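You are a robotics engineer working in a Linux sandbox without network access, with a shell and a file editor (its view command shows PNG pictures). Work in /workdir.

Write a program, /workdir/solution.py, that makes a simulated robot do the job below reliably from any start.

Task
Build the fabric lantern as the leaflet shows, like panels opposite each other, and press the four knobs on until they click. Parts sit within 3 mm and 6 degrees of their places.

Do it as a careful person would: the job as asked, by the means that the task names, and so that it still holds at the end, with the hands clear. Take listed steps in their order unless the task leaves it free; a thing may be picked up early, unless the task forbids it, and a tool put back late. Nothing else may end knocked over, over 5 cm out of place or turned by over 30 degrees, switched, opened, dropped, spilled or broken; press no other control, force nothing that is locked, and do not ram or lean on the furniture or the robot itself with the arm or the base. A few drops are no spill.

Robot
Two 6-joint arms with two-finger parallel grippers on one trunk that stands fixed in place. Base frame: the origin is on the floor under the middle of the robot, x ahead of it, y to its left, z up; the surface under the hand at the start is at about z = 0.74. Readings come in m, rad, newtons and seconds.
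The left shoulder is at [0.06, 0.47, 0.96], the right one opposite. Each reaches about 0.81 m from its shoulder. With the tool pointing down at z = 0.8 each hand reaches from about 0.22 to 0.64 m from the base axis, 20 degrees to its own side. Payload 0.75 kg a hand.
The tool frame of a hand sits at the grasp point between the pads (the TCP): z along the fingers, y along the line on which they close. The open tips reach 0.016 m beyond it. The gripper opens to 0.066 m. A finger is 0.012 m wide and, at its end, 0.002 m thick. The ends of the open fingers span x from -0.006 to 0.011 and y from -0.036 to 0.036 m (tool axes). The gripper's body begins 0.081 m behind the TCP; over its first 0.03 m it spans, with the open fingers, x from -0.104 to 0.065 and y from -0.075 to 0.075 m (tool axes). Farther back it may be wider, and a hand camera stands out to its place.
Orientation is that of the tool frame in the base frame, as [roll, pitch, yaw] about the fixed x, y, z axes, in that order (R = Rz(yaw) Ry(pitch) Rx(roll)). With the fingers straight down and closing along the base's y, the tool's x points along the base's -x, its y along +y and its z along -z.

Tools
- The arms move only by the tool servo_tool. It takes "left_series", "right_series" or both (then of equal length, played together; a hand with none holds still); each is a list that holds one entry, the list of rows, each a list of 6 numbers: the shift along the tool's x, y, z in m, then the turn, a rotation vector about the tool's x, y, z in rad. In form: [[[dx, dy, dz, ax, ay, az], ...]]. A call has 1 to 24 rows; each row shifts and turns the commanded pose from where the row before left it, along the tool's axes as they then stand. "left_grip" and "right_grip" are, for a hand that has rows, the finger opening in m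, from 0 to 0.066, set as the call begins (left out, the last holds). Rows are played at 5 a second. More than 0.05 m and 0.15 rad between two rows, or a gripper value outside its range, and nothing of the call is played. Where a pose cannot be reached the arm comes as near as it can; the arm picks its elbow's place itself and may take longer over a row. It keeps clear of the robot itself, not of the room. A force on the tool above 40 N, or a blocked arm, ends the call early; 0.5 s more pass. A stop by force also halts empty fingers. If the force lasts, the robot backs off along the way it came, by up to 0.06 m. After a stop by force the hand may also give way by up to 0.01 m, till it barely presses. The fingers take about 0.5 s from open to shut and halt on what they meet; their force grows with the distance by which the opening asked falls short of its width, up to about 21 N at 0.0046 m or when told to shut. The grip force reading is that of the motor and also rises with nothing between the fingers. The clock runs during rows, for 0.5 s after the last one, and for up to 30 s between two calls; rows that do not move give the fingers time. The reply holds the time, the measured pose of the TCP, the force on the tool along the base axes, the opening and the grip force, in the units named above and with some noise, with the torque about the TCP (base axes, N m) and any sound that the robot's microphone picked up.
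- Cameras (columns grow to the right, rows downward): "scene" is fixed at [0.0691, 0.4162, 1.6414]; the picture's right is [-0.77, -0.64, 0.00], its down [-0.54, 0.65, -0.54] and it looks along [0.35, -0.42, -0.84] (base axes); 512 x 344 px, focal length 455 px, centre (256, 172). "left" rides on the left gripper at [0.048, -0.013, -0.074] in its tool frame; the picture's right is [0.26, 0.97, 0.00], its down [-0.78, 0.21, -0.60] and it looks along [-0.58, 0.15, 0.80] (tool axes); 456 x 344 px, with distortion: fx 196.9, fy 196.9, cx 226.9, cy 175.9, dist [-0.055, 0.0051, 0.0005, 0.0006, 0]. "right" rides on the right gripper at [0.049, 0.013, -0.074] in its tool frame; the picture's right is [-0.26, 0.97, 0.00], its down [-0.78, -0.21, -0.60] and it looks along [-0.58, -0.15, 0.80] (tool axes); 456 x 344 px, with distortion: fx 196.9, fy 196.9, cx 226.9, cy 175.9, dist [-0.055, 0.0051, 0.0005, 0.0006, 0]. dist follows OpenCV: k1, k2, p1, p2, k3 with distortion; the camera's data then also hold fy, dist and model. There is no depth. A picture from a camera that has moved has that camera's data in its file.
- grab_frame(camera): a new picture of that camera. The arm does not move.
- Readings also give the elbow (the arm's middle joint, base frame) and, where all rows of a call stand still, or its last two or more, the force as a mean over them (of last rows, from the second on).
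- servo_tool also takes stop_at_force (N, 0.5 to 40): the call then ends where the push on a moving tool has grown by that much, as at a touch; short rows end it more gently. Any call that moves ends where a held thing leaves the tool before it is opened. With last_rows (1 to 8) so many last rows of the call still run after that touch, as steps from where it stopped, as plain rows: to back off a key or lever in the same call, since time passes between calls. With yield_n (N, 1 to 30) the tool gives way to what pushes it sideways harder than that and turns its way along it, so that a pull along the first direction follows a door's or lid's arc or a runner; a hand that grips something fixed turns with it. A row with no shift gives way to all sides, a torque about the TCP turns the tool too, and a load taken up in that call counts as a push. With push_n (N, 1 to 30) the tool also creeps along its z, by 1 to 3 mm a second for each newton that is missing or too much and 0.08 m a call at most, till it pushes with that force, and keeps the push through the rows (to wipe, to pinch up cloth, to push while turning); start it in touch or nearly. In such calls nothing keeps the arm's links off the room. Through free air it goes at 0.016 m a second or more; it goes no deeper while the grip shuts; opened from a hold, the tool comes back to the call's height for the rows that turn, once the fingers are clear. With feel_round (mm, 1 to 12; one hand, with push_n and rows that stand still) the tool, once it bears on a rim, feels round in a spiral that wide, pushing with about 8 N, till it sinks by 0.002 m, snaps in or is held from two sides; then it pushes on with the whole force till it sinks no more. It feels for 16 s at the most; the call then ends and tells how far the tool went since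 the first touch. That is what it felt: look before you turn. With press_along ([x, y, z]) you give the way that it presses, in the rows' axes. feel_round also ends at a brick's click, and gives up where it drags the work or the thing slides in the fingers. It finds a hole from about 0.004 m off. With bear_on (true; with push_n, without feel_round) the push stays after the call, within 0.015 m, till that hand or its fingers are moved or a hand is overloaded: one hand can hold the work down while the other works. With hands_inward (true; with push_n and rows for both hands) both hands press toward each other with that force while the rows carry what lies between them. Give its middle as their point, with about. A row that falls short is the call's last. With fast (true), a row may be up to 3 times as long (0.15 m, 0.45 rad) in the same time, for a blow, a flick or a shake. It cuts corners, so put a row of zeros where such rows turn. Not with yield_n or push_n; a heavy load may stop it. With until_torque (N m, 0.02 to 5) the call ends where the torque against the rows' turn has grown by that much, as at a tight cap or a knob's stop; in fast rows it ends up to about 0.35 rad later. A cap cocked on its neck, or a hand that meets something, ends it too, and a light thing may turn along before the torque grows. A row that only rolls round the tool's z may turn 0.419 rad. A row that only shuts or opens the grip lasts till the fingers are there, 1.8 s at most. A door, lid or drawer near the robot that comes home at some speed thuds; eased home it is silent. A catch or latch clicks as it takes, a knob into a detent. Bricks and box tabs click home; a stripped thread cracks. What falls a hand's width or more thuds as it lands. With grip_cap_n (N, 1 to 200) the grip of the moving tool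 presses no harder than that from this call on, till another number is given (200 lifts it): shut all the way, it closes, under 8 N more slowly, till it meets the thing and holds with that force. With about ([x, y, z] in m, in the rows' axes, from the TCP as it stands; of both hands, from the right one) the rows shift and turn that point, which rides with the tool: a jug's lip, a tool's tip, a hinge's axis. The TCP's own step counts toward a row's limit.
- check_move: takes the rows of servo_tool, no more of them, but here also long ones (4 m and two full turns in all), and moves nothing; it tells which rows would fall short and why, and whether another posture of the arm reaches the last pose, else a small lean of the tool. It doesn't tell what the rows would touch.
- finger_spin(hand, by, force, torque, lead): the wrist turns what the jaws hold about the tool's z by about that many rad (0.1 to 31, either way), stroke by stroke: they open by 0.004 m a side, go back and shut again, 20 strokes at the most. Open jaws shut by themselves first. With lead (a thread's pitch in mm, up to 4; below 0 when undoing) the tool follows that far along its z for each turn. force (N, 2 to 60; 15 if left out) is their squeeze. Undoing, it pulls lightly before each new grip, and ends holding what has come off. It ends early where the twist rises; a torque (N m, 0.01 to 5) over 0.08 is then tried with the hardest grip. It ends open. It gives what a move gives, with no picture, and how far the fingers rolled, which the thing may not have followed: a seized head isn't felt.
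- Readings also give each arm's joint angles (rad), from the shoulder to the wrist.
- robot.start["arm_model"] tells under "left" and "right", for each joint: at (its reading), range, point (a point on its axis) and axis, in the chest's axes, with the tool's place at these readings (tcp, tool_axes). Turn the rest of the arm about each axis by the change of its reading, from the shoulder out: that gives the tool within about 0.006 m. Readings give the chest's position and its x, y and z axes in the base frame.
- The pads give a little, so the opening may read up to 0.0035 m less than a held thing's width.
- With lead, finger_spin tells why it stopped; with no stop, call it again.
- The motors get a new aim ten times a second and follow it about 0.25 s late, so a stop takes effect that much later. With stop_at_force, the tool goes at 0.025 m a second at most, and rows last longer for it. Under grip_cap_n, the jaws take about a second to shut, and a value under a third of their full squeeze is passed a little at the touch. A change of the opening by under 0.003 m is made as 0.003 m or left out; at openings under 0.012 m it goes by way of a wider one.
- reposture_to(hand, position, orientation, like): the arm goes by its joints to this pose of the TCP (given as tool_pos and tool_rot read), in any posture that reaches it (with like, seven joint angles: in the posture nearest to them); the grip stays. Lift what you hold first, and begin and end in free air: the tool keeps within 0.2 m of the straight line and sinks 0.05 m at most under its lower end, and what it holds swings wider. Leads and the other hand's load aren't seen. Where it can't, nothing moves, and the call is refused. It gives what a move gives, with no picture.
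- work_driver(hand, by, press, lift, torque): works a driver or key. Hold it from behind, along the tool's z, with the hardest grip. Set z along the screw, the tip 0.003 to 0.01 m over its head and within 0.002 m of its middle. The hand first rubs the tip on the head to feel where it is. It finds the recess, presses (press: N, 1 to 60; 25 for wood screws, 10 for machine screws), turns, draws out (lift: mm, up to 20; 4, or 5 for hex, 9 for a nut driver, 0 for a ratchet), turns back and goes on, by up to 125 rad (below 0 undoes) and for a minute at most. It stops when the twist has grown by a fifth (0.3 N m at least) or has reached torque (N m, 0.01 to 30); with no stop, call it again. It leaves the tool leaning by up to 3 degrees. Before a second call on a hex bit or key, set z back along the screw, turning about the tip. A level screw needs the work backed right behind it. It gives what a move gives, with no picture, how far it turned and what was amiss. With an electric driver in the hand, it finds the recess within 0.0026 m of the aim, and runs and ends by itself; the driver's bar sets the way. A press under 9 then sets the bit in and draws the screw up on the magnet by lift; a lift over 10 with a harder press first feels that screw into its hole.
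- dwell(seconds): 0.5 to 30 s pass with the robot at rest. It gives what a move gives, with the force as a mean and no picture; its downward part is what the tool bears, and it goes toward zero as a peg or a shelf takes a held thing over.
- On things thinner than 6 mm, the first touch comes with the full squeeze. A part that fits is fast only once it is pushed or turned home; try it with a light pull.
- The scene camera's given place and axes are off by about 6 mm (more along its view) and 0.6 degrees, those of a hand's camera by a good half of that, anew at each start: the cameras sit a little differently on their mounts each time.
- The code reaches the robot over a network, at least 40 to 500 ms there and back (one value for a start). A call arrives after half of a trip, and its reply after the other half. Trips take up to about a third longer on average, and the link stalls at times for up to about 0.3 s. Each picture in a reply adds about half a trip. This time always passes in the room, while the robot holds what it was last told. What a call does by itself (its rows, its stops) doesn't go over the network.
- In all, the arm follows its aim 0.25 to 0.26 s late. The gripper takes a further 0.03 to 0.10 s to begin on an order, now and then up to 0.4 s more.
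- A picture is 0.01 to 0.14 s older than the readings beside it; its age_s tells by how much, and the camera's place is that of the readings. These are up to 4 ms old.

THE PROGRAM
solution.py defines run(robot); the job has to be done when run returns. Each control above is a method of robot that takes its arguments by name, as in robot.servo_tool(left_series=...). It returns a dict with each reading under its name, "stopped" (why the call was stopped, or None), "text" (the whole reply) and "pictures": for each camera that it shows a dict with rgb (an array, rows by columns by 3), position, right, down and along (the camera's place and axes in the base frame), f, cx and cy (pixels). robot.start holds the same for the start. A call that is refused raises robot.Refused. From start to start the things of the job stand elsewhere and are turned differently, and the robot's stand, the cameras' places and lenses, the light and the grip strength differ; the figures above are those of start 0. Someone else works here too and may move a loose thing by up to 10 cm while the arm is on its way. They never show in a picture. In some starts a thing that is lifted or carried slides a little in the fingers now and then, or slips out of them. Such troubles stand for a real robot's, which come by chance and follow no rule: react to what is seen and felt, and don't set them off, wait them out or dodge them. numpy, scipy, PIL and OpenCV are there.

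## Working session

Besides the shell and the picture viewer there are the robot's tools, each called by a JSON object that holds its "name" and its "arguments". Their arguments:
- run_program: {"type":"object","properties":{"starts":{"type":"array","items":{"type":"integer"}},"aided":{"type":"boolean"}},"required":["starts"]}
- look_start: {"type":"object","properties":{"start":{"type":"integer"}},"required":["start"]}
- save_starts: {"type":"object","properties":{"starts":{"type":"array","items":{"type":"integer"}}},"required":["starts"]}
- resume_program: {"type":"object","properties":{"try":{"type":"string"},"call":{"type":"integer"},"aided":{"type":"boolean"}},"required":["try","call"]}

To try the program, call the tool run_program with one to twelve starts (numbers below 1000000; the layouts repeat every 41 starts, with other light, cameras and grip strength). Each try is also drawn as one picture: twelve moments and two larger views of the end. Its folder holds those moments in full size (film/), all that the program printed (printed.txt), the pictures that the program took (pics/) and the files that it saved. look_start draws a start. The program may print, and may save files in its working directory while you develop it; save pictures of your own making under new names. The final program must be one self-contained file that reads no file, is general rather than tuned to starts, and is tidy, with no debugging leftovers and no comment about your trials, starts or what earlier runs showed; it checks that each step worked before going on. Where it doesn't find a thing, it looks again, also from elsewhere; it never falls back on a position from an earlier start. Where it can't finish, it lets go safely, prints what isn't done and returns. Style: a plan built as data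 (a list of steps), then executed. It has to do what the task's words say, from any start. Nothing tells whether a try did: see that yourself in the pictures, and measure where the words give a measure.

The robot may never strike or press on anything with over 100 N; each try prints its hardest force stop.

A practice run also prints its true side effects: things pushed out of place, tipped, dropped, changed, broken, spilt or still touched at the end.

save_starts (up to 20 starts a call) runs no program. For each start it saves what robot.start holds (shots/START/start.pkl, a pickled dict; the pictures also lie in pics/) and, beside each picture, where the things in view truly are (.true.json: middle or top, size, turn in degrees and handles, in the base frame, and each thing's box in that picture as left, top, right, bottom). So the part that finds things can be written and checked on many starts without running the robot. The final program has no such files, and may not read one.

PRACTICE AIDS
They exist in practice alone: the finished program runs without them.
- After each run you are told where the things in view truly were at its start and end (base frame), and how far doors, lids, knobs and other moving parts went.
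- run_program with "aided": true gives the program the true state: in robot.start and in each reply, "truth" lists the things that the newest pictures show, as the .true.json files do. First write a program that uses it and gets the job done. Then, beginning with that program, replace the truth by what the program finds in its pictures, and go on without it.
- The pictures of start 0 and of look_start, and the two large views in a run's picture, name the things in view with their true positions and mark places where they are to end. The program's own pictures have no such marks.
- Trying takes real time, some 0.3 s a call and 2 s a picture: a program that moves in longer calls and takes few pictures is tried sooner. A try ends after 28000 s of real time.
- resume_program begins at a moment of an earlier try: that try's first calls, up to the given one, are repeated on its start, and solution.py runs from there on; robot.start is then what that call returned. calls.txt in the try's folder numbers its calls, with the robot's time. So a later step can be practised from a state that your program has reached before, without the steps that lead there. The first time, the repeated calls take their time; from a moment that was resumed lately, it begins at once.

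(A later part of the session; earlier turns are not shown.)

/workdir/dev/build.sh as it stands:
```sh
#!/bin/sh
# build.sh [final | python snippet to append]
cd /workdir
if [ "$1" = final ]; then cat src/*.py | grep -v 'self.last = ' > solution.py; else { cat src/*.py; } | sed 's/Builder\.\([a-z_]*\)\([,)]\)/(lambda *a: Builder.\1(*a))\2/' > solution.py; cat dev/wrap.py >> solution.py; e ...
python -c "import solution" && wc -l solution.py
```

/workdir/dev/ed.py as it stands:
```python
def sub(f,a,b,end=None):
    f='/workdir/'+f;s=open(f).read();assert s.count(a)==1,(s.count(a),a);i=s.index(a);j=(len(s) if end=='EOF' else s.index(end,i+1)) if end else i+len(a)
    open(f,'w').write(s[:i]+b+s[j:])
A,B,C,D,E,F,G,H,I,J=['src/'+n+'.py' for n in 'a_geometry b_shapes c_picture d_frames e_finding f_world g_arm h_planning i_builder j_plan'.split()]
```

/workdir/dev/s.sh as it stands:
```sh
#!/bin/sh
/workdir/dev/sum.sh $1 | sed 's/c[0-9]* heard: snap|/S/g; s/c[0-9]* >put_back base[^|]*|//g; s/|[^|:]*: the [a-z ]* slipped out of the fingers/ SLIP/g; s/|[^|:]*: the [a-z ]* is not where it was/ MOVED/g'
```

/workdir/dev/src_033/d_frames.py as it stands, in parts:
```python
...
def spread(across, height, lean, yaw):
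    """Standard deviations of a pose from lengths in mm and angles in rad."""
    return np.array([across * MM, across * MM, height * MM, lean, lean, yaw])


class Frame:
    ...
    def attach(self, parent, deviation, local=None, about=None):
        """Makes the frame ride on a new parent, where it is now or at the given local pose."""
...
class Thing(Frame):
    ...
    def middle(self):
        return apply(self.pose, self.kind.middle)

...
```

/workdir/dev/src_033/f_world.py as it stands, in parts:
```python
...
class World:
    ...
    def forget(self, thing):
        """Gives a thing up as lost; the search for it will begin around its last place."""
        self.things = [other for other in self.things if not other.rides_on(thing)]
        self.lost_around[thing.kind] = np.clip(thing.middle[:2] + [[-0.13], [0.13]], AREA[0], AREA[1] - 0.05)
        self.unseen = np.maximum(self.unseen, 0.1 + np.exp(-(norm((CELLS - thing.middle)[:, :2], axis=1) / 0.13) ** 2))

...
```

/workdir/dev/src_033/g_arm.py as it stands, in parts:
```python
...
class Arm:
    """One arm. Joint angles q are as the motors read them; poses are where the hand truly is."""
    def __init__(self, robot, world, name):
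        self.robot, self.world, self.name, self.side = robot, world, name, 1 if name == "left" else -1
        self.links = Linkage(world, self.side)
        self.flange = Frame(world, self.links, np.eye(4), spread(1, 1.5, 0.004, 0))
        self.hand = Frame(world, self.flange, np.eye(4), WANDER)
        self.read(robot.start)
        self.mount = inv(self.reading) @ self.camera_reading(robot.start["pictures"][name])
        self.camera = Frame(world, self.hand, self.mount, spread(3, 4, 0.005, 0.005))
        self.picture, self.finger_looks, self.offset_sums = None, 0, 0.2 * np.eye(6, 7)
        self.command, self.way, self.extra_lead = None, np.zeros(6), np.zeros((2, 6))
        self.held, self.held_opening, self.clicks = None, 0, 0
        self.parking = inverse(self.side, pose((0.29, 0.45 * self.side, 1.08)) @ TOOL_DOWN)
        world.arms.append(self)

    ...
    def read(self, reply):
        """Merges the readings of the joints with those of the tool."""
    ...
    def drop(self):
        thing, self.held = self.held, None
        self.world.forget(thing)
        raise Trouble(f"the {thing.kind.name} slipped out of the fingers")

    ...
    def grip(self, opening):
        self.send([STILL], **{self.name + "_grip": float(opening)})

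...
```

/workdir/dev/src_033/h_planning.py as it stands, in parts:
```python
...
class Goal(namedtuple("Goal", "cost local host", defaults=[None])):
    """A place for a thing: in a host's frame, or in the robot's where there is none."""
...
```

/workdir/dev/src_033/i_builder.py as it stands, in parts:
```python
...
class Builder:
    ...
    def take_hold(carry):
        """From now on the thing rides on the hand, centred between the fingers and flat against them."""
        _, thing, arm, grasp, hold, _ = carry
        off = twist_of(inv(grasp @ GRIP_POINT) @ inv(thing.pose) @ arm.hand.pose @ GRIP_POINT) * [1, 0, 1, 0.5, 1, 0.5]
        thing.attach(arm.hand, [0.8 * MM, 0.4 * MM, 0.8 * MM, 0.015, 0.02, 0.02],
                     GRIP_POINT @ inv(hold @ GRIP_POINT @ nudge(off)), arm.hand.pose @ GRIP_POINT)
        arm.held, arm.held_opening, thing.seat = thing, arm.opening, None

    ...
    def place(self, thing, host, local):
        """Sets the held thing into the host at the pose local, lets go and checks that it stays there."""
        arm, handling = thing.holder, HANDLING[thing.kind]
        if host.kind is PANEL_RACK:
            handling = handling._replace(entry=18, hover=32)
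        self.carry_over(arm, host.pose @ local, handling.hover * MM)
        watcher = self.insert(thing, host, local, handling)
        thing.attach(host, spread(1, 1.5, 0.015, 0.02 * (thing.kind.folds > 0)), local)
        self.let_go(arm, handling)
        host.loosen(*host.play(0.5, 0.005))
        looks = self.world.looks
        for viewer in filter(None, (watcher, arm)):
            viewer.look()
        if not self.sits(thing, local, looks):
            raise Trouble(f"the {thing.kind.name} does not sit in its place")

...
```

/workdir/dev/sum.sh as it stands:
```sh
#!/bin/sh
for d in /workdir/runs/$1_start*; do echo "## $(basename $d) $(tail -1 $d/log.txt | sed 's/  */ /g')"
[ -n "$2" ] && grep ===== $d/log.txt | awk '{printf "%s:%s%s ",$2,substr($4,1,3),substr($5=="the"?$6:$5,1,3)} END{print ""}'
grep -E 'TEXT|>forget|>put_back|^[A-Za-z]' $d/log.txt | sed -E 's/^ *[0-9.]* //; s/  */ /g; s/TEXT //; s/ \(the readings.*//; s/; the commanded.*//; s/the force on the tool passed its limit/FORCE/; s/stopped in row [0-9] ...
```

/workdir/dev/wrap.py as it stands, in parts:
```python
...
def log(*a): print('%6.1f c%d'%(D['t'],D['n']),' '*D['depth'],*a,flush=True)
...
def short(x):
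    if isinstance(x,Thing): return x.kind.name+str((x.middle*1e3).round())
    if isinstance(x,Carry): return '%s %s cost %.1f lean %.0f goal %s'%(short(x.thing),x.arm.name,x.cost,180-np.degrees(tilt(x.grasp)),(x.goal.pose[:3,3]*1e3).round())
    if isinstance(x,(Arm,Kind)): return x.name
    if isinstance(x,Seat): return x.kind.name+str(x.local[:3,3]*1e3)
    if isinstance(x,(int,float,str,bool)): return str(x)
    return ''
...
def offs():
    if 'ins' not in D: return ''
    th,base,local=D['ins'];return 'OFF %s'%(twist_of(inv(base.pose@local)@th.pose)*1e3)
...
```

{"name": "run_program", "arguments": {"starts": [136,138,139,140,141,142,143,144,145,146,147,148]}}

```text
start 136: the program ran to its end; ended at 1103 s after 572 calls; force stops 0; side effects: none; picture: runs/033_start136/film.png
truly, at the start (base frame, m): lantern base middle [0.461, -0.014, 0.752], turned -22.0 degrees; brass candle cup middle [0.318, -0.211, 0.75], turned -173.0 degrees; battery candle middle [0.288, -0.121, 0.769], turned 127.0 degrees; grooved post middle [0.529, 0.283, 0.835], turned -168.0 degrees; red lantern panel middle [0.49, -0.255, 0.815], turned -27.0 degrees; grooved post middle [0.539, 0.232, 0.835], turned 102.0 degrees; cream lantern panel middle [0.471, -0.293, 0.815], turned -27.0 degrees; grooved post middle [0.55, 0.181, 0.835], turned 102.0 degrees; red lantern panel middle [0.449, -0.335, 0.815], turned -27.0 degrees; grooved post middle [0.56, 0.131, 0.835], turned -168.0 degrees; cream lantern panel middle [0.424, -0.383, 0.815], turned -27.0 degrees; lantern top frame middle [0.335, 0.265, 0.768], turned -143.0 degrees; red knob middle [0.447, 0.116, 0.749], turned 158.0 degrees; red knob middle [0.379, 0.107, 0.749], turned 128.0 degrees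; red knob middle [0.447, -0.145, 0.749], turned -84.0 degrees; red knob middle [0.325, 0.051, 0.749], turned 158.0 degrees
truly, at the end (base frame, m): lantern base middle [0.297, -0.073, 0.752], turned 22.0 degrees; grooved post middle [0.326, -0.009, 0.835], turned -159.0 degrees; red lantern panel middle [0.28, -0.026, 0.833], turned 22.0 degrees; grooved post middle [0.233, -0.045, 0.836], turned -69.0 degrees; cream lantern panel middle [0.344, -0.056, 0.833], turned 112.0 degrees; grooved post middle [0.269, -0.138, 0.835], turned 22.0 degrees; red lantern panel middle [0.316, -0.12, 0.833], turned 22.0 degrees; grooved post middle [0.362, -0.102, 0.836], turned 111.0 degrees; lantern top frame middle [0.297, -0.073, 0.932], turned 21.0 degrees; red knob middle [0.269, -0.138, 0.923], turned 85.0 degrees; red knob middle [0.326, -0.009, 0.923], turned 125.0 degrees; red knob middle [0.233, -0.045, 0.923], turned 154.0 degrees; panel block middle [0.458, -0.317, 0.752], turned -117.0 degrees

start 138: the program ran to its end; ended at 997 s after 579 calls; force stops 0; side effects: none; picture: runs/033_start138/film.png
truly, at the start (base frame, m): lantern base middle [0.443, -0.102, 0.752], turned 102.0 degrees; brass candle cup middle [0.251, -0.069, 0.75], turned -5.0 degrees; battery candle middle [0.287, 0.009, 0.769], turned 28.0 degrees; grooved post middle [0.427, 0.303, 0.835], turned 176.0 degrees; red lantern panel middle [0.294, -0.277, 0.815], turned -9.0 degrees; grooved post middle [0.424, 0.251, 0.835], turned 86.0 degrees; cream lantern panel middle [0.287, -0.318, 0.815], turned -9.0 degrees; grooved post middle [0.42, 0.199, 0.835], turned 86.0 degrees; red lantern panel middle [0.279, -0.365, 0.815], turned -9.0 degrees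; grooved post middle [0.417, 0.147, 0.835], turned 176.0 degrees; cream lantern panel middle [0.27, -0.419, 0.815], turned -9.0 degrees; lantern top frame middle [0.239, 0.215, 0.768], turned -102.0 degrees; red knob middle [0.386, 0.06, 0.749], turned -174.0 degrees; red knob middle [0.382, 0.013, 0.749], turned 16.0 degrees; red knob middle [0.558, 0.248, 0.749], turned 99.0 degrees; red knob middle [0.501, 0.228, 0.749], turned -63.0 degrees
truly, at the end (base frame, m): lantern base middle [0.293, -0.068, 0.752], turned 112.0 degrees; grooved post middle [0.358, -0.096, 0.835], turned 113.0 degrees; red lantern panel middle [0.274, -0.022, 0.833], turned 22.0 degrees; grooved post middle [0.228, -0.041, 0.835], turned -67.0 degrees; cream lantern panel middle [0.339, -0.049, 0.833], turned 112.0 degrees; grooved post middle [0.321, -0.003, 0.835], turned -158.0 degrees; red lantern panel middle [0.312, -0.114, 0.833], turned 22.0 degrees; grooved post middle [0.266, -0.133, 0.836], turned 22.0 degrees; cream lantern panel middle [0.247, -0.087, 0.833], turned 112.0 degrees; lantern top frame middle [0.294, -0.068, 0.932], turned 22.0 degrees; red knob middle [0.358, -0.096, 0.923], turned -96.0 degrees; red knob middle [0.266, -0.133, 0.923], turned 49.0 degrees; red knob middle [0.228, -0.041, 0.923], turned 47.0 degrees; red knob middle [0.321, -0.003, 0.923], turned -87.0 degrees; panel block middle [0.283, -0.345, 0.752], turned -99.0 degrees; post block middle [0.42, 0.226, 0.752], turned -94.0 degrees

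start 139: the program ran to its end; ended at 1079 s after 552 calls; force stops 0; side effects: none; picture: runs/033_start139/film.png
truly, at the start (base frame, m): lantern base middle [0.472, -0.15, 0.752], turned 93.0 degrees; brass candle cup middle [0.297, -0.182, 0.75], turned 109.0 degrees; battery candle middle [0.583, 0.026, 0.769], turned -41.0 degrees; grooved post middle [0.496, 0.294, 0.835], turned -173.0 degrees; red lantern panel middle [0.413, -0.291, 0.815], turned 20.0 degrees; grooved post middle [0.502, 0.242, 0.835], turned 97.0 degrees; cream lantern panel middle [0.427, -0.33, 0.815], turned 20.0 degrees; grooved post middle [0.508, 0.191, 0.835], turned 97.0 degrees; red lantern panel middle [0.444, -0.375, 0.815], turned 20.0 degrees; grooved post middle [0.515, 0.139, 0.835], turned -173.0 degrees; cream lantern panel middle [0.463, -0.426, 0.815], turned 20.0 degrees; lantern top frame middle [0.362, 0.218, 0.768], turned -102.0 degrees; red knob middle [0.497, -0.029, 0.749], turned 71.0 degrees; red knob middle [0.374, 0.075, 0.749], turned -79.0 degrees; red knob middle [0.293, 0.078, 0.749], turned -54.0 degrees; red knob middle [0.224, 0.115, 0.749], turned -134.0 degrees
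truly, at the end (base frame, m): lantern base middle [0.285, -0.064, 0.752], turned 114.0 degrees; grooved post middle [0.31, 0.002, 0.835], turned -156.0 degrees; red lantern panel middle [0.264, -0.018, 0.833], turned 24.0 degrees; grooved post middle [0.219, -0.038, 0.835], turned -66.0 degrees; cream lantern panel middle [0.239, -0.084, 0.833], turned 114.0 degrees; grooved post middle [0.259, -0.13, 0.835], turned 24.0 degrees; red lantern panel middle [0.305, -0.109, 0.833], turned 24.0 degrees; grooved post middle [0.351, -0.089, 0.835], turned 114.0 degrees; cream lantern panel middle [0.331, -0.043, 0.833], turned 114.0 degrees; lantern top frame middle [0.285, -0.064, 0.932], turned 24.0 degrees; red knob middle [0.351, -0.089, 0.923], turned 130.0 degrees; red knob middle [0.31, 0.002, 0.923], turned -58.0 degrees; red knob middle [0.259, -0.13, 0.923], turned -57.0 degrees; red knob middle [0.219, -0.038, 0.923], turned -33.0 degrees; panel block middle [0.437, -0.356, 0.752], turned -70.0 degrees

start 140: the program ran to its end; ended at 1035 s after 542 calls; force stops 0; side effects: none; picture: runs/033_start140/film.png
truly, at the start (base frame, m): lantern base middle [0.504, 0.018, 0.752], turned 17.0 degrees; brass candle cup middle [0.295, -0.203, 0.75], turned -38.0 degrees; battery candle middle [0.579, -0.106, 0.769], turned 21.0 degrees; grooved post middle [0.565, 0.307, 0.835], turned -178.0 degrees; red lantern panel middle [0.431, -0.244, 0.815], turned 10.0 degrees; grooved post middle [0.567, 0.256, 0.835], turned 92.0 degrees; cream lantern panel middle [0.438, -0.285, 0.815], turned 10.0 degrees; grooved post middle [0.57, 0.204, 0.835], turned 92.0 degrees; red lantern panel middle [0.446, -0.332, 0.815], turned 10.0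 degrees; grooved post middle [0.572, 0.152, 0.835], turned -178.0 degrees; cream lantern panel middle [0.456, -0.386, 0.815], turned 10.0 degrees; lantern top frame middle [0.431, 0.235, 0.768], turned -74.0 degrees; red knob middle [0.498, 0.366, 0.749], turned -57.0 degrees; red knob middle [0.374, -0.08, 0.749], turned -121.0 degrees; red knob middle [0.278, 0.26, 0.749], turned 108.0 degrees; red knob middle [0.334, -0.274, 0.749], turned 30.0 degrees
truly, at the end (base frame, m): lantern base middle [0.299, -0.073, 0.752], turned -65.0 degrees; brass candle cup middle [0.299, -0.073, 0.767], turned -53.0 degrees; battery candle middle [0.299, -0.073, 0.79], turned 59.0 degrees; grooved post middle [0.323, -0.006, 0.835], turned -153.0 degrees; red lantern panel middle [0.278, -0.027, 0.833], turned 25.0 degrees; grooved post middle [0.233, -0.049, 0.836], turned -64.0 degrees; cream lantern panel middle [0.345, -0.052, 0.833], turned 115.0 degrees; grooved post middle [0.276, -0.139, 0.835], turned 25.0 degrees; red lantern panel middle [0.321, -0.118, 0.833], turned 25.0 degrees; grooved post middle [0.366, -0.097, 0.835], turned 115.0 degrees; cream lantern panel middle [0.255, -0.095, 0.833], turned 115.0 degrees; lantern top frame middle [0.299, -0.073, 0.932], turned 25.0 degrees; red knob middle [0.323, -0.006, 0.923], turned -140.0 degrees; red knob middle [0.276, -0.139, 0.923], turned -38.0 degrees; red knob middle [0.233, -0.049, 0.923], turned -67.0 degrees; red knob middle [0.366, -0.097, 0.923], turned 89.0 degrees

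start 141: the program ran to its end; ended at 1073 s after 578 calls; force stops 0; side effects: none; picture: runs/033_start141/film.png
truly, at the start (base frame, m): lantern base middle [0.435, -0.016, 0.752], turned -90.0 degrees; brass candle cup middle [0.26, -0.151, 0.75], turned -170.0 degrees; battery candle middle [0.308, -0.063, 0.769], turned -5.0 degrees; grooved post middle [0.552, 0.344, 0.835], turned 149.0 degrees; red lantern panel middle [0.43, -0.261, 0.815], turned -22.0 degrees; grooved post middle [0.526, 0.3, 0.835], turned 59.0 degrees; cream lantern panel middle [0.415, -0.3, 0.815], turned -22.0 degrees; grooved post middle [0.499, 0.255, 0.835], turned 59.0 degrees; red lantern panel middle [0.396, -0.344, 0.815], turned -22.0 degrees; grooved post middle [0.473, 0.21, 0.835], turned 149.0 degrees; cream lantern panel middle [0.376, -0.395, 0.815], turned -22.0 degrees; lantern top frame middle [0.323, 0.292, 0.768], turned 85.0 degrees; red knob middle [0.265, 0.009, 0.749], turned -47.0 degrees; red knob middle [0.319, -0.004, 0.749], turned -67.0 degrees; red knob middle [0.381, 0.122, 0.749], turned -117.0 degrees; red knob middle [0.41, -0.141, 0.749], turned -178.0 degrees
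truly, at the end (base frame, m): lantern base middle [0.287, -0.073, 0.752], turned -69.0 degrees; battery candle middle [0.288, -0.074, 0.79], turned -17.0 degrees; grooved post middle [0.352, -0.102, 0.836], turned 111.0 degrees; red lantern panel middle [0.269, -0.027, 0.833], turned 21.0 degrees; grooved post middle [0.223, -0.045, 0.836], turned -69.0 degrees; cream lantern panel middle [0.334, -0.055, 0.833], turned 111.0 degrees; grooved post middle [0.316, -0.008, 0.835], turned -159.0 degrees; red lantern panel middle [0.305, -0.12, 0.833], turned 21.0 degrees; grooved post middle [0.259, -0.138, 0.835], turned 21.0 degrees; lantern top frame middle [0.287, -0.073, 0.932], turned -159.0 degrees; red knob middle [0.351, -0.101, 0.923], turned 59.0 degrees; red knob middle [0.259, -0.138, 0.923], turned -42.0 degrees; red knob middle [0.223, -0.045, 0.923], turned -153.0 degrees; red knob middle [0.316, -0.008, 0.923], turned -143.0 degrees; panel block middle [0.404, -0.325, 0.752], turned -112.0 degrees; post block middle [0.511, 0.278, 0.752], turned -120.0 degrees

start 142: the program ran to its end; ended at 936 s after 529 calls; force stops 0; side effects: none; picture: runs/033_start142/film.png
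truly, at the start (base frame, m): lantern base middle [0.43, -0.101, 0.752], turned 29.0 degrees; brass candle cup middle [0.285, -0.274, 0.75], turned 47.0 degrees; battery candle middle [0.435, -0.252, 0.769], turned 68.0 degrees; grooved post middle [0.574, 0.29, 0.835], turned 179.0 degrees; red lantern panel middle [0.539, -0.275, 0.815], turned 7.0 degrees; grooved post middle [0.573, 0.238, 0.835], turned 89.0 degrees; cream lantern panel middle [0.544, -0.317, 0.815], turned 7.0 degrees; grooved post middle [0.572, 0.186, 0.835], turned 89.0 degrees; red lantern panel middle [0.55, -0.364, 0.815], turned 7.0 degrees; grooved post middle [0.571, 0.134, 0.835], turned 179.0 degrees; cream lantern panel middle [0.557, -0.418, 0.815], turned 7.0 degrees; lantern top frame middle [0.429, 0.18, 0.768], turned -149.0 degrees; red knob middle [0.292, 0.092, 0.749], turned -98.0 degrees; red knob middle [0.501, 0.034, 0.749], turned -57.0 degrees; red knob middle [0.37, 0.027, 0.749], turned -87.0 degrees; red knob middle [0.559, -0.054, 0.749], turned 61.0 degrees
truly, at the end (base frame, m): lantern base middle [0.288, -0.067, 0.752], turned 23.0 degrees; grooved post middle [0.315, -0.002, 0.836], turned -157.0 degrees; red lantern panel middle [0.269, -0.021, 0.833], turned 23.0 degrees; grooved post middle [0.223, -0.041, 0.835], turned -67.0 degrees; cream lantern panel middle [0.242, -0.087, 0.833], turned 113.0 degrees; grooved post middle [0.262, -0.133, 0.836], turned 23.0 degrees; red lantern panel middle [0.308, -0.114, 0.833], turned 23.0 degrees; grooved post middle [0.354, -0.094, 0.835], turned 113.0 degrees; cream lantern panel middle [0.334, -0.048, 0.833], turned 113.0 degrees; lantern top frame middle [0.288, -0.067, 0.932], turned 23.0 degrees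; red knob middle [0.223, -0.041, 0.923], turned -136.0 degrees; red knob middle [0.315, -0.002, 0.923], turned -86.0 degrees; red knob middle [0.262, -0.133, 0.923], turned 75.0 degrees; panel block middle [0.547, -0.344, 0.752], turned -83.0 degrees

start 143: the program ran to its end; ended at 1165 s after 634 calls; force stops 0; side effects: none; picture: runs/033_start143/film.png
truly, at the start (base frame, m): lantern base middle [0.406, -0.011, 0.752], turned -137.0 degrees; brass candle cup middle [0.241, -0.28, 0.75], turned 154.0 degrees; battery candle middle [0.25, -0.02, 0.769], turned 12.0 degrees; grooved post middle [0.541, 0.296, 0.835], turned 173.0 degrees; red lantern panel middle [0.43, -0.212, 0.815], turned -14.0 degrees; grooved post middle [0.535, 0.244, 0.835], turned 83.0 degrees; cream lantern panel middle [0.42, -0.252, 0.815], turned -14.0 degrees; grooved post middle [0.529, 0.192, 0.835], turned 83.0 degrees; red lantern panel middle [0.408, -0.299, 0.815], turned -14.0 degrees; grooved post middle [0.523, 0.141, 0.835], turned 173.0 degrees; cream lantern panel middle [0.395, -0.352, 0.815], turned -14.0 degrees; lantern top frame middle [0.331, 0.246, 0.768], turned -174.0 degrees; red knob middle [0.269, 0.107, 0.749], turned -79.0 degrees; red knob middle [0.451, 0.121, 0.749], turned -18.0 degrees; red knob middle [0.22, 0.078, 0.749], turned 86.0 degrees; red knob middle [0.455, 0.375, 0.749], turned -8.0 degrees
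truly, at the end (base frame, m): lantern base middle [0.299, -0.07, 0.752], turned -155.0 degrees; brass candle cup middle [0.3, -0.07, 0.767], turned 30.0 degrees; battery candle middle [0.3, -0.07, 0.79], turned 42.0 degrees; grooved post middle [0.324, -0.004, 0.835], turned -155.0 degrees; red lantern panel middle [0.279, -0.025, 0.833], turned 25.0 degrees; grooved post middle [0.233, -0.046, 0.835], turned -64.0 degrees; cream lantern panel middle [0.345, -0.05, 0.833], turned 114.0 degrees; grooved post middle [0.274, -0.137, 0.835], turned 25.0 degrees; red lantern panel middle [0.32, -0.116, 0.833], turned 25.0 degrees; grooved post middle [0.365, -0.095, 0.835], turned 115.0 degrees; cream lantern panel middle [0.254, -0.091, 0.833], turned 115.0 degrees; lantern top frame middle [0.299, -0.07, 0.932], turned 25.0 degrees; red knob middle [0.233, -0.046, 0.923], turned 83.0 degrees; red knob middle [0.274, -0.137, 0.923], turned -75.0 degrees; red knob middle [0.365, -0.095, 0.923], turned 154.0 degrees; red knob middle [0.324, -0.004, 0.923], turned -63.0 degrees

start 144: the program ran to its end; ended at 1314 s after 580 calls; force stops 0; side effects: none; picture: runs/033_start144/film.png
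truly, at the start (base frame, m): lantern base middle [0.457, -0.099, 0.752], turned -2.0 degrees; brass candle cup middle [0.261, -0.335, 0.75], turned -104.0 degrees; battery candle middle [0.385, -0.272, 0.769], turned 157.0 degrees; grooved post middle [0.593, 0.152, 0.835], turned 175.0 degrees; red lantern panel middle [0.535, -0.233, 0.815], turned 13.0 degrees; grooved post middle [0.589, 0.1, 0.835], turned 85.0 degrees; cream lantern panel middle [0.544, -0.273, 0.815], turned 13.0 degrees; grooved post middle [0.584, 0.048, 0.835], turned 85.0 degrees; red lantern panel middle [0.555, -0.32, 0.815], turned 13.0 degrees; grooved post middle [0.58, -0.003, 0.835], turned 175.0 degrees; cream lantern panel middle [0.567, -0.373, 0.815], turned 13.0 degrees; lantern top frame middle [0.509, 0.301, 0.768], turned -68.0 degrees; red knob middle [0.283, -0.01, 0.749], turned 114.0 degrees; red knob middle [0.463, 0.011, 0.749], turned 22.0 degrees; red knob middle [0.268, -0.224, 0.749], turned -41.0 degrees; red knob middle [0.409, 0.124, 0.749], turned 1.0 degrees
truly, at the end (base frame, m): lantern base middle [0.301, -0.079, 0.752], turned 22.0 degrees; grooved post middle [0.329, -0.014, 0.835], turned -160.0 degrees; red lantern panel middle [0.281, -0.033, 0.833], turned 22.0 degrees; grooved post middle [0.235, -0.051, 0.836], turned -68.0 degrees; cream lantern panel middle [0.347, -0.062, 0.833], turned 112.0 degrees; grooved post middle [0.273, -0.145, 0.835], turned 22.0 degrees; red lantern panel middle [0.319, -0.126, 0.833], turned 22.0 degrees; grooved post middle [0.366, -0.108, 0.836], turned 112.0 degrees; lantern top frame middle [0.3, -0.08, 0.932], turned -158.0 degrees; red knob middle [0.314, -0.269, 0.749], turned 134.0 degrees; red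 knob middle [0.444, 0.054, 0.749], turned 42.0 degrees; red knob middle [0.314, -0.343, 0.749], turned -41.0 degrees; red knob middle [0.409, 0.124, 0.749], turned 1.0 degrees; panel block middle [0.55, -0.3, 0.752], turned -77.0 degrees

start 145: the program ran to its end; ended at 1072 s after 595 calls; force stops 0; side effects: none; picture: runs/033_start145/film.png
truly, at the start (base frame, m): lantern base middle [0.328, -0.096, 0.752], turned 180.0 degrees; brass candle cup middle [0.618, -0.051, 0.75], turned -127.0 degrees; battery candle middle [0.605, -0.251, 0.769], turned -138.0 degrees; grooved post middle [0.559, 0.27, 0.835], turned -174.0 degrees; red lantern panel middle [0.469, -0.197, 0.815], turned 0.0 degrees; grooved post middle [0.564, 0.218, 0.835], turned 96.0 degrees; cream lantern panel middle [0.469, -0.239, 0.815], turned 0.0 degrees; grooved post middle [0.57, 0.166, 0.835], turned 96.0 degrees; red lantern panel middle [0.469, -0.287, 0.815], turned 0.0 degrees; grooved post middle [0.575, 0.115, 0.835], turned -174.0 degrees; cream lantern panel middle [0.469, -0.341, 0.815], turned 0.0 degrees; lantern top frame middle [0.385, 0.273, 0.768], turned 74.0 degrees; red knob middle [0.266, 0.243, 0.749], turned -71.0 degrees; red knob middle [0.496, -0.047, 0.749], turned -11.0 degrees; red knob middle [0.435, 0.069, 0.749], turned 78.0 degrees; red knob middle [0.301, 0.061, 0.749], turned -176.0 degrees
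truly, at the end (base frame, m): lantern base middle [0.298, -0.071, 0.752], turned -158.0 degrees; brass candle cup middle [0.298, -0.071, 0.767], turned 72.0 degrees; battery candle middle [0.298, -0.072, 0.79], turned -155.0 degrees; grooved post middle [0.326, -0.006, 0.835], turned -158.0 degrees; red lantern panel middle [0.28, -0.025, 0.833], turned 22.0 degrees; grooved post middle [0.233, -0.043, 0.836], turned -68.0 degrees; cream lantern panel middle [0.345, -0.052, 0.833], turned 112.0 degrees; grooved post middle [0.271, -0.136, 0.836], turned 22.0 degrees; red lantern panel middle [0.317, -0.117, 0.833], turned 22.0 degrees; grooved post middle [0.364, -0.099, 0.836], turned 112.0 degrees; cream lantern panel middle [0.252, -0.09, 0.833], turned 112.0 degrees; lantern top frame middle [0.299, -0.071, 0.932], turned -158.0 degrees; red knob middle [0.233, -0.043, 0.923], turned 102.0 degrees; red knob middle [0.271, -0.136, 0.923], turned -6.0 degrees; red knob middle [0.326, -0.006, 0.923], turned 70.0 degrees; red knob middle [0.364, -0.099, 0.923], turned -153.0 degrees

start 146: the program ran to its end; ended at 1196 s after 628 calls; force stops 0; side effects: none; picture: runs/033_start146/film.png
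truly, at the start (base frame, m): lantern base middle [0.433, 0.077, 0.752], turned -67.0 degrees; brass candle cup middle [0.618, -0.235, 0.75], turned 81.0 degrees; battery candle middle [0.437, -0.104, 0.769], turned 113.0 degrees; grooved post middle [0.589, 0.211, 0.835], turned -168.0 degrees; red lantern panel middle [0.449, -0.205, 0.815], turned 23.0 degrees; grooved post middle [0.6, 0.16, 0.835], turned 102.0 degrees; cream lantern panel middle [0.465, -0.244, 0.815], turned 23.0 degrees; grooved post middle [0.611, 0.109, 0.835], turned 102.0 degrees; red lantern panel middle [0.484, -0.288, 0.815], turned 23.0 degrees; grooved post middle [0.622, 0.059, 0.835], turned -168.0 degrees; cream lantern panel middle [0.505, -0.338, 0.815], turned 23.0 degrees; lantern top frame middle [0.44, 0.284, 0.768], turned 71.0 degrees; red knob middle [0.328, -0.13, 0.749], turned -111.0 degrees; red knob middle [0.552, -0.109, 0.749], turned -84.0 degrees; red knob middle [0.555, 0.353, 0.749], turned 162.0 degrees; red knob middle [0.31, -0.026, 0.749], turned -62.0 degrees
truly, at the end (base frame, m): lantern base middle [0.349, -0.066, 0.752], turned -60.0 degrees; grooved post middle [0.368, 0.002, 0.835], turned -150.0 degrees; red lantern panel middle [0.324, -0.023, 0.833], turned 30.0 degrees; grooved post middle [0.281, -0.048, 0.836], turned -60.0 degrees; cream lantern panel middle [0.305, -0.091, 0.833], turned 120.0 degrees; grooved post middle [0.331, -0.135, 0.836], turned 30.0 degrees; red lantern panel middle [0.374, -0.11, 0.833], turned 30.0 degrees; grooved post middle [0.417, -0.085, 0.835], turned 120.0 degrees; cream lantern panel middle [0.392, -0.041, 0.833], turned 120.0 degrees; lantern top frame middle [0.349, -0.066, 0.932], turned -150.0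 degrees; red knob middle [0.331, -0.135, 0.923], turned -119.0 degrees; red knob middle [0.281, -0.048, 0.923], turned 9.0 degrees; red knob middle [0.368, 0.002, 0.923], turned 118.0 degrees; red knob middle [0.417, -0.085, 0.923], turned -16.0 degrees; panel block middle [0.476, -0.269, 0.752], turned -67.0 degrees

start 147: the program ran to its end; ended at 1201 s after 697 calls; force stops 0; side effects: none; picture: runs/033_start147/film.png
truly, at the start (base frame, m): lantern base middle [0.48, -0.044, 0.752], turned 167.0 degrees; brass candle cup middle [0.221, -0.122, 0.75], turned -57.0 degrees; battery candle middle [0.325, -0.397, 0.769], turned -162.0 degrees; grooved post middle [0.553, 0.259, 0.835], turned 162.0 degrees; red lantern panel middle [0.426, -0.225, 0.815], turned -1.0 degrees; grooved post middle [0.537, 0.209, 0.835], turned 72.0 degrees; cream lantern panel middle [0.426, -0.267, 0.815], turned -1.0 degrees; grooved post middle [0.521, 0.16, 0.835], turned 72.0 degrees; red lantern panel middle [0.425, -0.315, 0.815], turned -1.0 degrees; grooved post middle [0.505, 0.11, 0.835], turned 162.0 degrees; cream lantern panel middle [0.424, -0.369, 0.815], turned -1.0 degrees; lantern top frame middle [0.323, 0.196, 0.768], turned -46.0 degrees; red knob middle [0.45, -0.156, 0.749], turned 5.0 degrees; red knob middle [0.332, -0.278, 0.749], turned 148.0 degrees; red knob middle [0.311, -0.033, 0.749], turned -61.0 degrees; red knob middle [0.326, -0.173, 0.749], turned -86.0 degrees
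truly, at the end (base frame, m): lantern base middle [0.283, -0.072, 0.752], turned -158.0 degrees; grooved post middle [0.311, -0.007, 0.835], turned -158.0 degrees; red lantern panel middle [0.265, -0.025, 0.833], turned 22.0 degrees; grooved post middle [0.218, -0.044, 0.836], turned -69.0 degrees; grooved post middle [0.255, -0.137, 0.835], turned 22.0 degrees; red lantern panel middle [0.302, -0.118, 0.833], turned 22.0 degrees; grooved post middle [0.349, -0.1, 0.836], turned 112.0 degrees; cream lantern panel middle [0.237, -0.09, 0.833], turned 112.0 degrees; lantern top frame middle [0.283, -0.071, 0.932], turned 21.0 degrees; red knob middle [0.311, -0.007, 0.923], turned -35.0 degrees; red knob middle [0.255, -0.137, 0.923], turned 76.0 degrees; red knob middle [0.218, -0.044, 0.923], turned -97.0 degrees; panel block middle [0.425, -0.294, 0.752], turned -91.0 degrees

start 148: the program ran to its end; ended at 1121 s after 552 calls; force stops 0; side effects: none; picture: runs/033_start148/film.png
truly, at the start (base frame, m): lantern base middle [0.43, -0.02, 0.752], turned -90.0 degrees; brass candle cup middle [0.261, 0.067, 0.75], turned 108.0 degrees; battery candle middle [0.297, -0.271, 0.769], turned -111.0 degrees; grooved post middle [0.488, 0.275, 0.835], turned -156.0 degrees; red lantern panel middle [0.449, -0.182, 0.815], turned 8.0 degrees; grooved post middle [0.509, 0.227, 0.835], turned 114.0 degrees; cream lantern panel middle [0.454, -0.223, 0.815], turned 8.0 degrees; grooved post middle [0.53, 0.18, 0.835], turned 114.0 degrees; red lantern panel middle [0.461, -0.271, 0.815], turned 8.0 degrees; grooved post middle [0.55, 0.132, 0.835], turned -156.0 degrees; cream lantern panel middle [0.468, -0.324, 0.815], turned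 8.0 degrees; lantern top frame middle [0.349, 0.277, 0.768], turned 107.0 degrees; red knob middle [0.283, -0.093, 0.749], turned 33.0 degrees; red knob middle [0.231, -0.117, 0.749], turned 90.0 degrees; red knob middle [0.549, 0.025, 0.749], turned 76.0 degrees; red knob middle [0.302, -0.003, 0.749], turned -139.0 degrees
truly, at the end (base frame, m): lantern base middle [0.289, -0.073, 0.752], turned -69.0 degrees; grooved post middle [0.224, -0.044, 0.836], turned -69.0 degrees; red lantern panel middle [0.271, -0.027, 0.833], turned 21.0 degrees; grooved post middle [0.318, -0.009, 0.835], turned -160.0 degrees; cream lantern panel middle [0.336, -0.056, 0.833], turned 111.0 degrees; grooved post middle [0.261, -0.138, 0.836], turned 21.0 degrees; red lantern panel middle [0.307, -0.12, 0.833], turned 21.0 degrees; grooved post middle [0.354, -0.102, 0.835], turned 111.0 degrees; cream lantern panel middle [0.243, -0.091, 0.833], turned 111.0 degrees; lantern top frame middle [0.289, -0.073, 0.932], turned -159.0 degrees; red knob middle [0.354, -0.102, 0.923], turned 80.0 degrees; red knob middle [0.318, -0.009, 0.923], turned 161.0 degrees; red knob middle [0.224, -0.045, 0.923], turned 44.0 degrees; red knob middle [0.261, -0.138, 0.923], turned -108.0 degrees; panel block middle [0.458, -0.25, 0.752], turned -82.0 degrees
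```

```bash
cd /workdir && ls runs | tail -2 && dev/s.sh 033
```

```text
033_start147
033_start148
## 033_start136 1102.5 c572 real 1395 cpu 123
c411 left hand out of reach, approached as far as the arm can: row 1 (row 1: the arm can't take that pose from|SSSSThe lantern is built.|
## 033_start138  996.8 c579 real 1330 cpu 119
stand post 1 in its socket: the post does not sit in its place MOVED|c531 >forget knob[593. 249. 749.] MOVED|SThe lantern is built.|
## 033_start139 1079.0 c552 real 1390 cpu 119
SSSSThe lantern is built.|
## 033_start140 1035.3 c542 real 1351 cpu 99
SSc454 >forget knob[501. 367. 749.] MOVED|c456 >forget knob[447. 329. 749.]|SSThe lantern is built.|
## 033_start141 1072.9 c578 real 1401 cpu 130
SSSSThe lantern is built.|
## 033_start142  936.3 c529 real 1244 cpu 102
SSSSThe lantern is built.|
## 033_start143 1165.1 c634 real 1563 cpu 127
SSSSThe lantern is built.|
## 033_start144 1313.8 c580 real 1519 cpu 136
c390 (left hand): the held thing left the tool|c391 >forget top frame[304. -68. 955.] SLIP|lay the top frame on the pins: no top frame was found|Not done: lay the top frame on the pins|
## 033_start145 1072.2 c595 real 1440 cpu 107
SSSSThe lantern is built.|
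## 033_start146 1196.3 c628 real 1553 cpu 120
SSpress knob 3 until it clicks: the knob did not click|SSThe lantern is built.|
## 033_start147 1201.0 c697 real 1670 cpu 140
SSSSThe lantern is built.|
## 033_start148 1120.5 c552 real 1454 cpu 113
lay the top frame on the pins: the fingers missed the top frame|c378 >forget top frame[350. 279. 768.]|SSSSThe lantern is built.|
```

```bash
cd /workdir && grep -n -A14 "===== lay the top" runs/033_start144/log.txt | cut -c1-170 | head -5; awk '$2 ~ /^c(38[4-9]|39[0-3])$/' runs/033_start144/log.txt | cut -c1-200 | head -30; echo; grep -E "heard|===== (press|set knob)|>examine" runs/033_start138/log.txt | tail -22 | cut -c1-150; echo; grep -l "left the tool" runs/0[23]*/log.txt | wc -l; for f in runs/02[5-9]*/log.txt runs/03[1-3]*/log.txt; do grep -H -A1 "left the tool" $f | cut -c1-130; done
```

```text
525: 800.1 c376  ===== lay the top frame on the pins
526- 800.1 c376  >fit  top frame[  0.   0. 164.]
527- 800.1 c376   >seize  top frame[507. 313. 768.] left cost 1.2 lean 18 goal [303. -70. 904.]
528- 803.3 c377    move l 1 [405.3 -13.3 891.3] F [-2.8  2.1  0.3] open 34.1 
529- 812.0 c379    move l 33 [496.5 309.3 824.2] F [ 8.4 -5.3 -3.4] open 34.1 
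 823.6 c384     move r 17 [ 294.6 -437.  1067.3] F [7.1 0.9 3.8] open 23.9 
 829.8 c385    move l 24 [302.4 -69.1 980.2] F [-6.4 12.5 -4.3] open 9.0 
 829.8 c385   >insert  top frame[303. -69. 964.] base[303. -70. 752.]  
 829.8 c385    >post_watcher  left   False
 836.2 c386     move r 22 [ 363.3 -107.   973.3] F [-11.   -6.8  -0.1] open 23.9 
 836.2 c387    look r OFF [-0.4  0.7 28.7 39.9 -1.7 12. ] *top:80 pos:70 red:83 pos!:59 cre:90 pos!:79 cre:87 red!:12 pos!:38 kno:100
 836.2 c388    look l OFF [-0.8  1.6 28.1 41.8 -1.7 12.7] *top:98 pos!:30 red!:46 cre!:25 RK:99 can!:72 cup!:64 kno:89
 836.2 c388    again OFF [-0.7  1.7 28.2 41.5 -1.4 12.4] *top:78/76 *top:99
 841.0 c389    move l 8 [303.5 -68.9 973.5] F [  8.5 -16.3   2.3] open 9.0 OFF [ 1.1  0.4 21.3 -1.  -2.9  1.9]
 843.9 c390    TEXT stopped in row 7 (left hand): the held thing left the tool; the commanded pose is now the measured one
 843.9 c390    STOPPED stopped in row 7 (left hand): the held thing left the tool; the commanded pose is now the measured one
 843.9 c390    >take_command left
 845.1 c391    >drop left
 845.1 c391     >forget  top frame[304. -68. 955.]
 845.1 c391    move l 7 [303.4 -68.1 974.8] F [-1.6  5.  -2.5] open 0.0 
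 845.1 c391  >fit  top frame[  0.   0. 164.]
 845.1 c391   >scan 
 849.9 c392    move l 17 [308.3 256.7 900. ] F [ 5.6 -4.2 -0.9] open 0.0 
 849.9 c393    look l  pos:94 RK:94 pos:69 red:73 bas:53/81 pos!:24 red!:5 kno:100 kno:94
 849.9 c393   >scan 

 364.6 c198   >examine  post[ 266. -138.  835.]
 367.2 c200   >examine  post[ 264. -136.  836.]
 733.2 c420  ===== set knob 1 on its pin
 772.9 c442  ===== press knob 1 until it clicks
 791.9 c452   TEXT heard: snap
 794.6 c454  ===== set knob 2 on its pin
 827.0 c476  ===== press knob 2 until it clicks
 847.7 c487   TEXT heard: snap
 850.4 c489  ===== set knob 3 on its pin
 887.4 c513  ===== press knob 3 until it clicks
 907.2 c523   TEXT heard: snap
 910.1 c525  ===== set knob 4 on its pin
 917.9 c531   >examine  knob[643. 255. 749.]
 921.0 c533   >examine  knob[643. 255. 749.]
 925.1 c535   >examine  knob[643. 255. 749.]
 927.7 c537   >examine  knob[643. 255. 749.]
 931.0 c539   >examine  knob[643. 255. 749.]
 933.7 c541   >examine  knob[643. 255. 749.]
 936.8 c543   >examine  knob[643. 255. 749.]
 969.9 c565  ===== press knob 4 until it clicks
 987.4 c574   TEXT heard: snap
 990.1 c576  >examine  knob[358. -99. 923.] knob[ 265. -136.  923.] knob[320.  -6. 923.] top frame[293. -71. 932.] knob[228. -43. 921.]

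9
runs/027_start4/log.txt: 807.2 c371   TEXT stopped in row 6 (left hand): the held thing left the tool; the commanded pose is now t
runs/027_start4/log.txt: 807.2 c371   STOPPED stopped in row 6 (left hand): the held thing left the tool; the commanded pose is no
runs/027_start4/log.txt- 807.2 c371   >take_command left
runs/028_start1/log.txt: 470.0 c206    TEXT stopped in row 20 (left hand): the held thing left the tool; the commanded pose is now
runs/028_start1/log.txt: 470.0 c206    STOPPED stopped in row 20 (left hand): the held thing left the tool; the commanded pose is 
runs/028_start1/log.txt- 470.0 c206    >take_command left
runs/028_start11/log.txt: 235.7 c104    TEXT stopped in row 5 (right hand): the held thing left the tool; the commanded pose is no
runs/028_start11/log.txt: 235.7 c104    STOPPED stopped in row 5 (right hand): the held thing left the tool; the commanded pose is
runs/028_start11/log.txt- 235.7 c104    >take_command right
runs/028_start50/log.txt: 143.8 c62   TEXT stopped in row 6 (right hand): the held thing left the tool; the commanded pose is now 
runs/028_start50/log.txt: 143.8 c62   STOPPED stopped in row 6 (right hand): the held thing left the tool; the commanded pose is n
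runs/028_start50/log.txt- 143.8 c62   >take_command right
runs/031_start33/log.txt: 252.1 c131   TEXT stopped in row 2 (left hand): the held thing left the tool; the commanded pose is now 
runs/031_start33/log.txt: 252.1 c131   STOPPED stopped in row 2 (left hand): the held thing left the tool; the commanded pose is n
runs/031_start33/log.txt- 252.1 c131   >take_command left
runs/032_start115/log.txt: 247.5 c110   TEXT stopped in row 20 (left hand): the held thing left the tool; the commanded pose is no
runs/032_start115/log.txt: 247.5 c110   STOPPED stopped in row 20 (left hand): the held thing left the tool; the commanded pose is
runs/032_start115/log.txt- 247.5 c110   >take_command left
runs/033_start144/log.txt: 843.9 c390    TEXT stopped in row 7 (left hand): the held thing left the tool; the commanded pose is no
runs/033_start144/log.txt: 843.9 c390    STOPPED stopped in row 7 (left hand): the held thing left the tool; the commanded pose is
runs/033_start144/log.txt- 843.9 c390    >take_command left
```

```bash
cd /workdir && cat dev/rig2.py && sed -n 1,100p dev/wrap.py | cut -c1-220
```

```text
# drops things on purpose during their first carry
def dropper(kinds,seed):
    RG=np.random.default_rng(seed);todo=list(kinds);_c=Builder.carry_over
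    def carry_over(self,arm,goal,hover):
        th=arm.held
        if th.kind in todo and not th.fallen and norm((goal-self.base.pose)[:2,3])<.1:
            todo.remove(th.kind);T=goal@inv(th.local)
            arm.other.make_way_for([b for S in stations(T,hover) for b in arm.bodies(arm.solve(S))])
            c=arm.route(arm.solve(up(hover)@T),MARGIN) or arm.other.park() or arm.route(arm.solve(up(hover)@T),.3*MARGIN)
            if c:
                P=np.array([arm.q,*c]);s=np.r_[0,np.cumsum(abs(np.diff(P,axis=0))@LEVERS)];u=(RG.random()+th.middle[0]*1e3)%1*.6*s[-1]+.1*s[-1]
                arm.drive([*P[1:][s[1:]<u],np.array([np.interp(u,s,p) for p in P.T])],.8,0)
                log('RIGDROP',short(th));arm.grip(.066);arm.drop()
        return _c(self,arm,goal,hover)
    Builder.carry_over=carry_over
def short_plan():
    PLAN[:]=[s for s in ALL if not any(w in s.text for w in ('panel','top frame','press','check'))]
    global carry_out
    co=carry_out
    def carry_out(b,step):
        if not co(b,step): log('FAILED',step.text);print('Failed',step.text)


# ==== dev wrapper ====
import pickle,sys,time,os,traceback
np.set_printoptions(suppress=True,linewidth=220,precision=1)
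D=dict(t=0,n=0,depth=0,rec=[],b=None,pic=0,moves=[],truth=[]);FITS=[]
def log(*a): print('%6.1f c%d'%(D['t'],D['n']),' '*D['depth'],*a,flush=True)
def strip(o): return {k:({h:{a:b for a,b in d.items() if a!='rgb'} for h,d in v.items()} if k=='pictures' and v else v) for k,v in o.items()}
class Rec:
    def __init__(s,robot): s.r=robot;s.start=robot.start;s.Refused=robot.Refused;D['rec'].append(('start',{},robot.start))
    def __getattr__(s,n):
        def f(**k):
            o=getattr(s.r,n)(**k);D['n']+=1;D['t']=o.get('t',D['t']);D['rec'].append((n,k,strip(o)));D['last']=o
            if o.get('truth'): D['truth']=o['truth']
            for line in o['text'].split('\n'):
                if any(x in line.lower() for x in('click','thud','sound','out of reach','stopped','heard','microphone','left the')): log('TEXT',line[:260])
            if o.get('stopped'): log('STOPPED',o['stopped'])
            return o
        return f
def short(x):
    if isinstance(x,Thing): return x.kind.name+str((x.middle*1e3).round())
    if isinstance(x,Carry): return '%s %s cost %.1f lean %.0f goal %s'%(short(x.thing),x.arm.name,x.cost,180-np.degrees(tilt(x.grasp)),(x.goal.pose[:3,3]*1e3).round())
    if isinstance(x,(Arm,Kind)): return x.name
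    if isinstance(x,Seat): return x.kind.name+str(x.local[:3,3]*1e3)
    if isinstance(x,(int,float,str,bool)): return str(x)
    return ''
def trace(c,*names):
    for n in names:
        if not hasattr(c,n): continue
        def mk(n,f,static):
            def g(*a,**k):
                log('>'+n,*[short(x) for x in a]);D['depth']+=1
                try: return f(*a,**k)
                finally: D['depth']-=1
            return staticmethod(g) if static else g
        setattr(c,n,mk(n,getattr(c,n),isinstance(c.__dict__[n],staticmethod)))
def after(c,n):
    def deco(h):
        f=getattr(c,n)
        setattr(c,n,lambda *a,**k:h(f,*a,**k))
    return deco
def offs():
    if 'ins' not in D: return ''
    th,base,local=D['ins'];return 'OFF %s'%(twist_of(inv(base.pose@local)@th.pose)*1e3)
@after(Builder,'__init__')
def _(f,s,*a): D['b']=s;f(s,*a)
@after(Builder,'insert')
def _(f,s,th,base,local,*a,**k): D['ins']=th,base,local;return f(s,th,base,local,*a,**k)
@after(Builder,'place')
def _(f,s,*a):
    try: return f(s,*a)
    finally: D.pop('ins',0)
@after(Matcher,'refine')
def _(f,s,*a):
    m=f(s,*a);s.all.append((m,s.last));return m
@after(Matcher,'fit')
def _(f,s,*a,**k):
    s.all=[];m=f(s,*a,**k)
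    if m: o,ok=next(l for x,l in s.all if x is m);FITS.append((s.kind,m,o,ok*o.weights.sum()/o.weights>.6,s.picture.project(apply(m.pose,o.points))))
    return m
def overlay(rgb,fits,s=2):
    im=cv2.resize((255*(rgb[...,::-1]/255.)**.75).astype('u1'),None,fx=s,fy=s,interpolation=cv2.INTER_CUBIC)
    for k,m,o,f,px in fits:
        for u,ok,mat in zip(px,f,o.materials):
            cv2.circle(im,tuple(int(round(x)) for x in((u+.5)*s-.5)),1,((255,255,0) if mat==LIGHT else (0,255,0)) if ok else (255,0,255),-1)
        cv2.putText(im,'%s %.2f'%(k.name[:3],m.quality),tuple(int(x) for x in px.mean(0)*s),0,.45,(0,255,255))
    return im
@after(World,'track')
def _(f,s,arm,p,th):
    n=len(FITS);f(s,arm,p,th)
    if FITS[n:]:
        best=max(FITS[n:],key=lambda x:x[1].quality);D['shown'].append(best)
        D['q'].append('%s%s%s:%s'%('*'*bool(th.holder),th.kind.name[:3] if 'rack' not in th.kind.name else 'RK','' if th.seen==s.looks else '!','/'.join('%.0f'%(100*x[1].quality) for x in FITS[n:])))
@after(World,'admit')
def _(f,s,*a):
    n=len(s.things);r=f(s,*a)
    if r: log('FOUND',short(s.things[n]),'tilt %.0f'%np.degrees(tilt(s.things[n].pose)));D['shown'].append(FITS[-1])
    return r
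@after(Arm,'see')
def _(f,s,d):
    FITS.clear();D['q']=[];D['shown']=[];f(s,d)
    log('look',s.name[0],offs(),' '.join(D['q']))
    if not D.get('quiet'): cv2.imwrite('o%04d%s.jpg'%(D['n'],s.name[0]),overlay(d['rgb'],D['shown']),[1,88])
@after(Builder,'look_at_load')
def _(f,s,*a):
    f(s,*a)
    if 'ins' in D: log('again',offs(),*D['q'][-2:])
@after(Arm,'send')
def _(f,s,rows,**k):
    q0=s.q
    try: f(s,rows,**k)
    finally:
        o=D['last'];log('move',s.name[0],len(rows),(s.hand.pose@GRIP_POINT)[:3,3]*1e3,'F',np.array(o[s.name+'_wrist_force']),'open %.1f'%(s.opening*1e3),offs() if s.held else '')
@after(Arm,'drive')
def _(f,s,corners,pace,learning,**k):
    st=([s.q]+list(corners))[-2];f(s,corners,pace,learning,**k)
    D['moves'].append((s.side,st,corners[-1],s.command,s.q,learning==0,pace,s.held and s.held.kind.name,D['n'],s.way,learning))
trace(Builder,'scan','examine','survey','seize','let_go','set_aside','put_back','carry_over','bring_base','clear_work_space','fit','insert','press','withdraw','post_watcher')
trace(Arm,'park','push','take_command','drop');trace(World,'forget')
def shared():
```

```bash
cd /workdir && cat > /tmp/e.py <<'EOF'
exec(open('dev/ed.py').read())
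sub(G, '''        thing, self.held = self.held, None
        self.world.forget(thing)
''', '''        """A thing that slips out right above the hole that it comes from or goes to is first looked for there."""
        thing, self.held = self.held, None
        hole = next((hole for hole in self.holes if hole.host and norm((hole.pose - thing.pose)[:2, 3]) < 0.01), None)
        if hole:
            thing.attach(hole.host, spread(1, 3, 0.02, 0.02 * (thing.kind.folds > 0)), hole.local)
            thing.sightings = 1
        else:
            self.world.forget(thing)
''')
sub(G, '''self.held, self.held_opening, self.clicks = None, 0, 0''', '''self.held, self.held_opening, self.holes, self.clicks = None, 0, [], 0''')
sub(I, '''        _, thing, arm, grasp, hold, _ = carry
''', '''        _, thing, arm, grasp, hold, _ = carry
        arm.holes = [Goal(0, thing.local, thing.parent)]
''')
sub(I, '''            handling = handling._replace(entry=18, hover=32)
''', '''            handling = handling._replace(entry=18, hover=32)
        arm.holes.append(Goal(0, local, host))
''')
EOF
python /tmp/e.py; cat > dev/rig3.py <<'EOF'
# practice only: lets a part go while it hovers over its seat
def hover_dropper(kinds):
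    todo=list(kinds);_s=Arm.settle;count=[0]
    def settle(self,T,point,along,tol):
        _s(self,T,point,along,tol)
        th=self.held
        if th and 'ins' in D and th.kind in todo:
            count[0]+=1
            if count[0]>=2 or (th.middle[0]*1e5)%1<.5:
                count[0]=0;todo.remove(th.kind);log('RIGDROP',short(th),offs());print('RIG',th.kind.name)
                self.held=None;self.grip(self.opening+.005);self.held=th;self.drop()
    Arm.settle=settle
EOF
dev/build.sh "$(cat dev/rig3.py)
hover_dropper([CUP,CANDLE,POST,CREAM_PANEL,TOP,KNOB])"; awk 'length > 120 {print FILENAME": "FNR": "length}' src/*.py
```

```text
2368 solution.py
```

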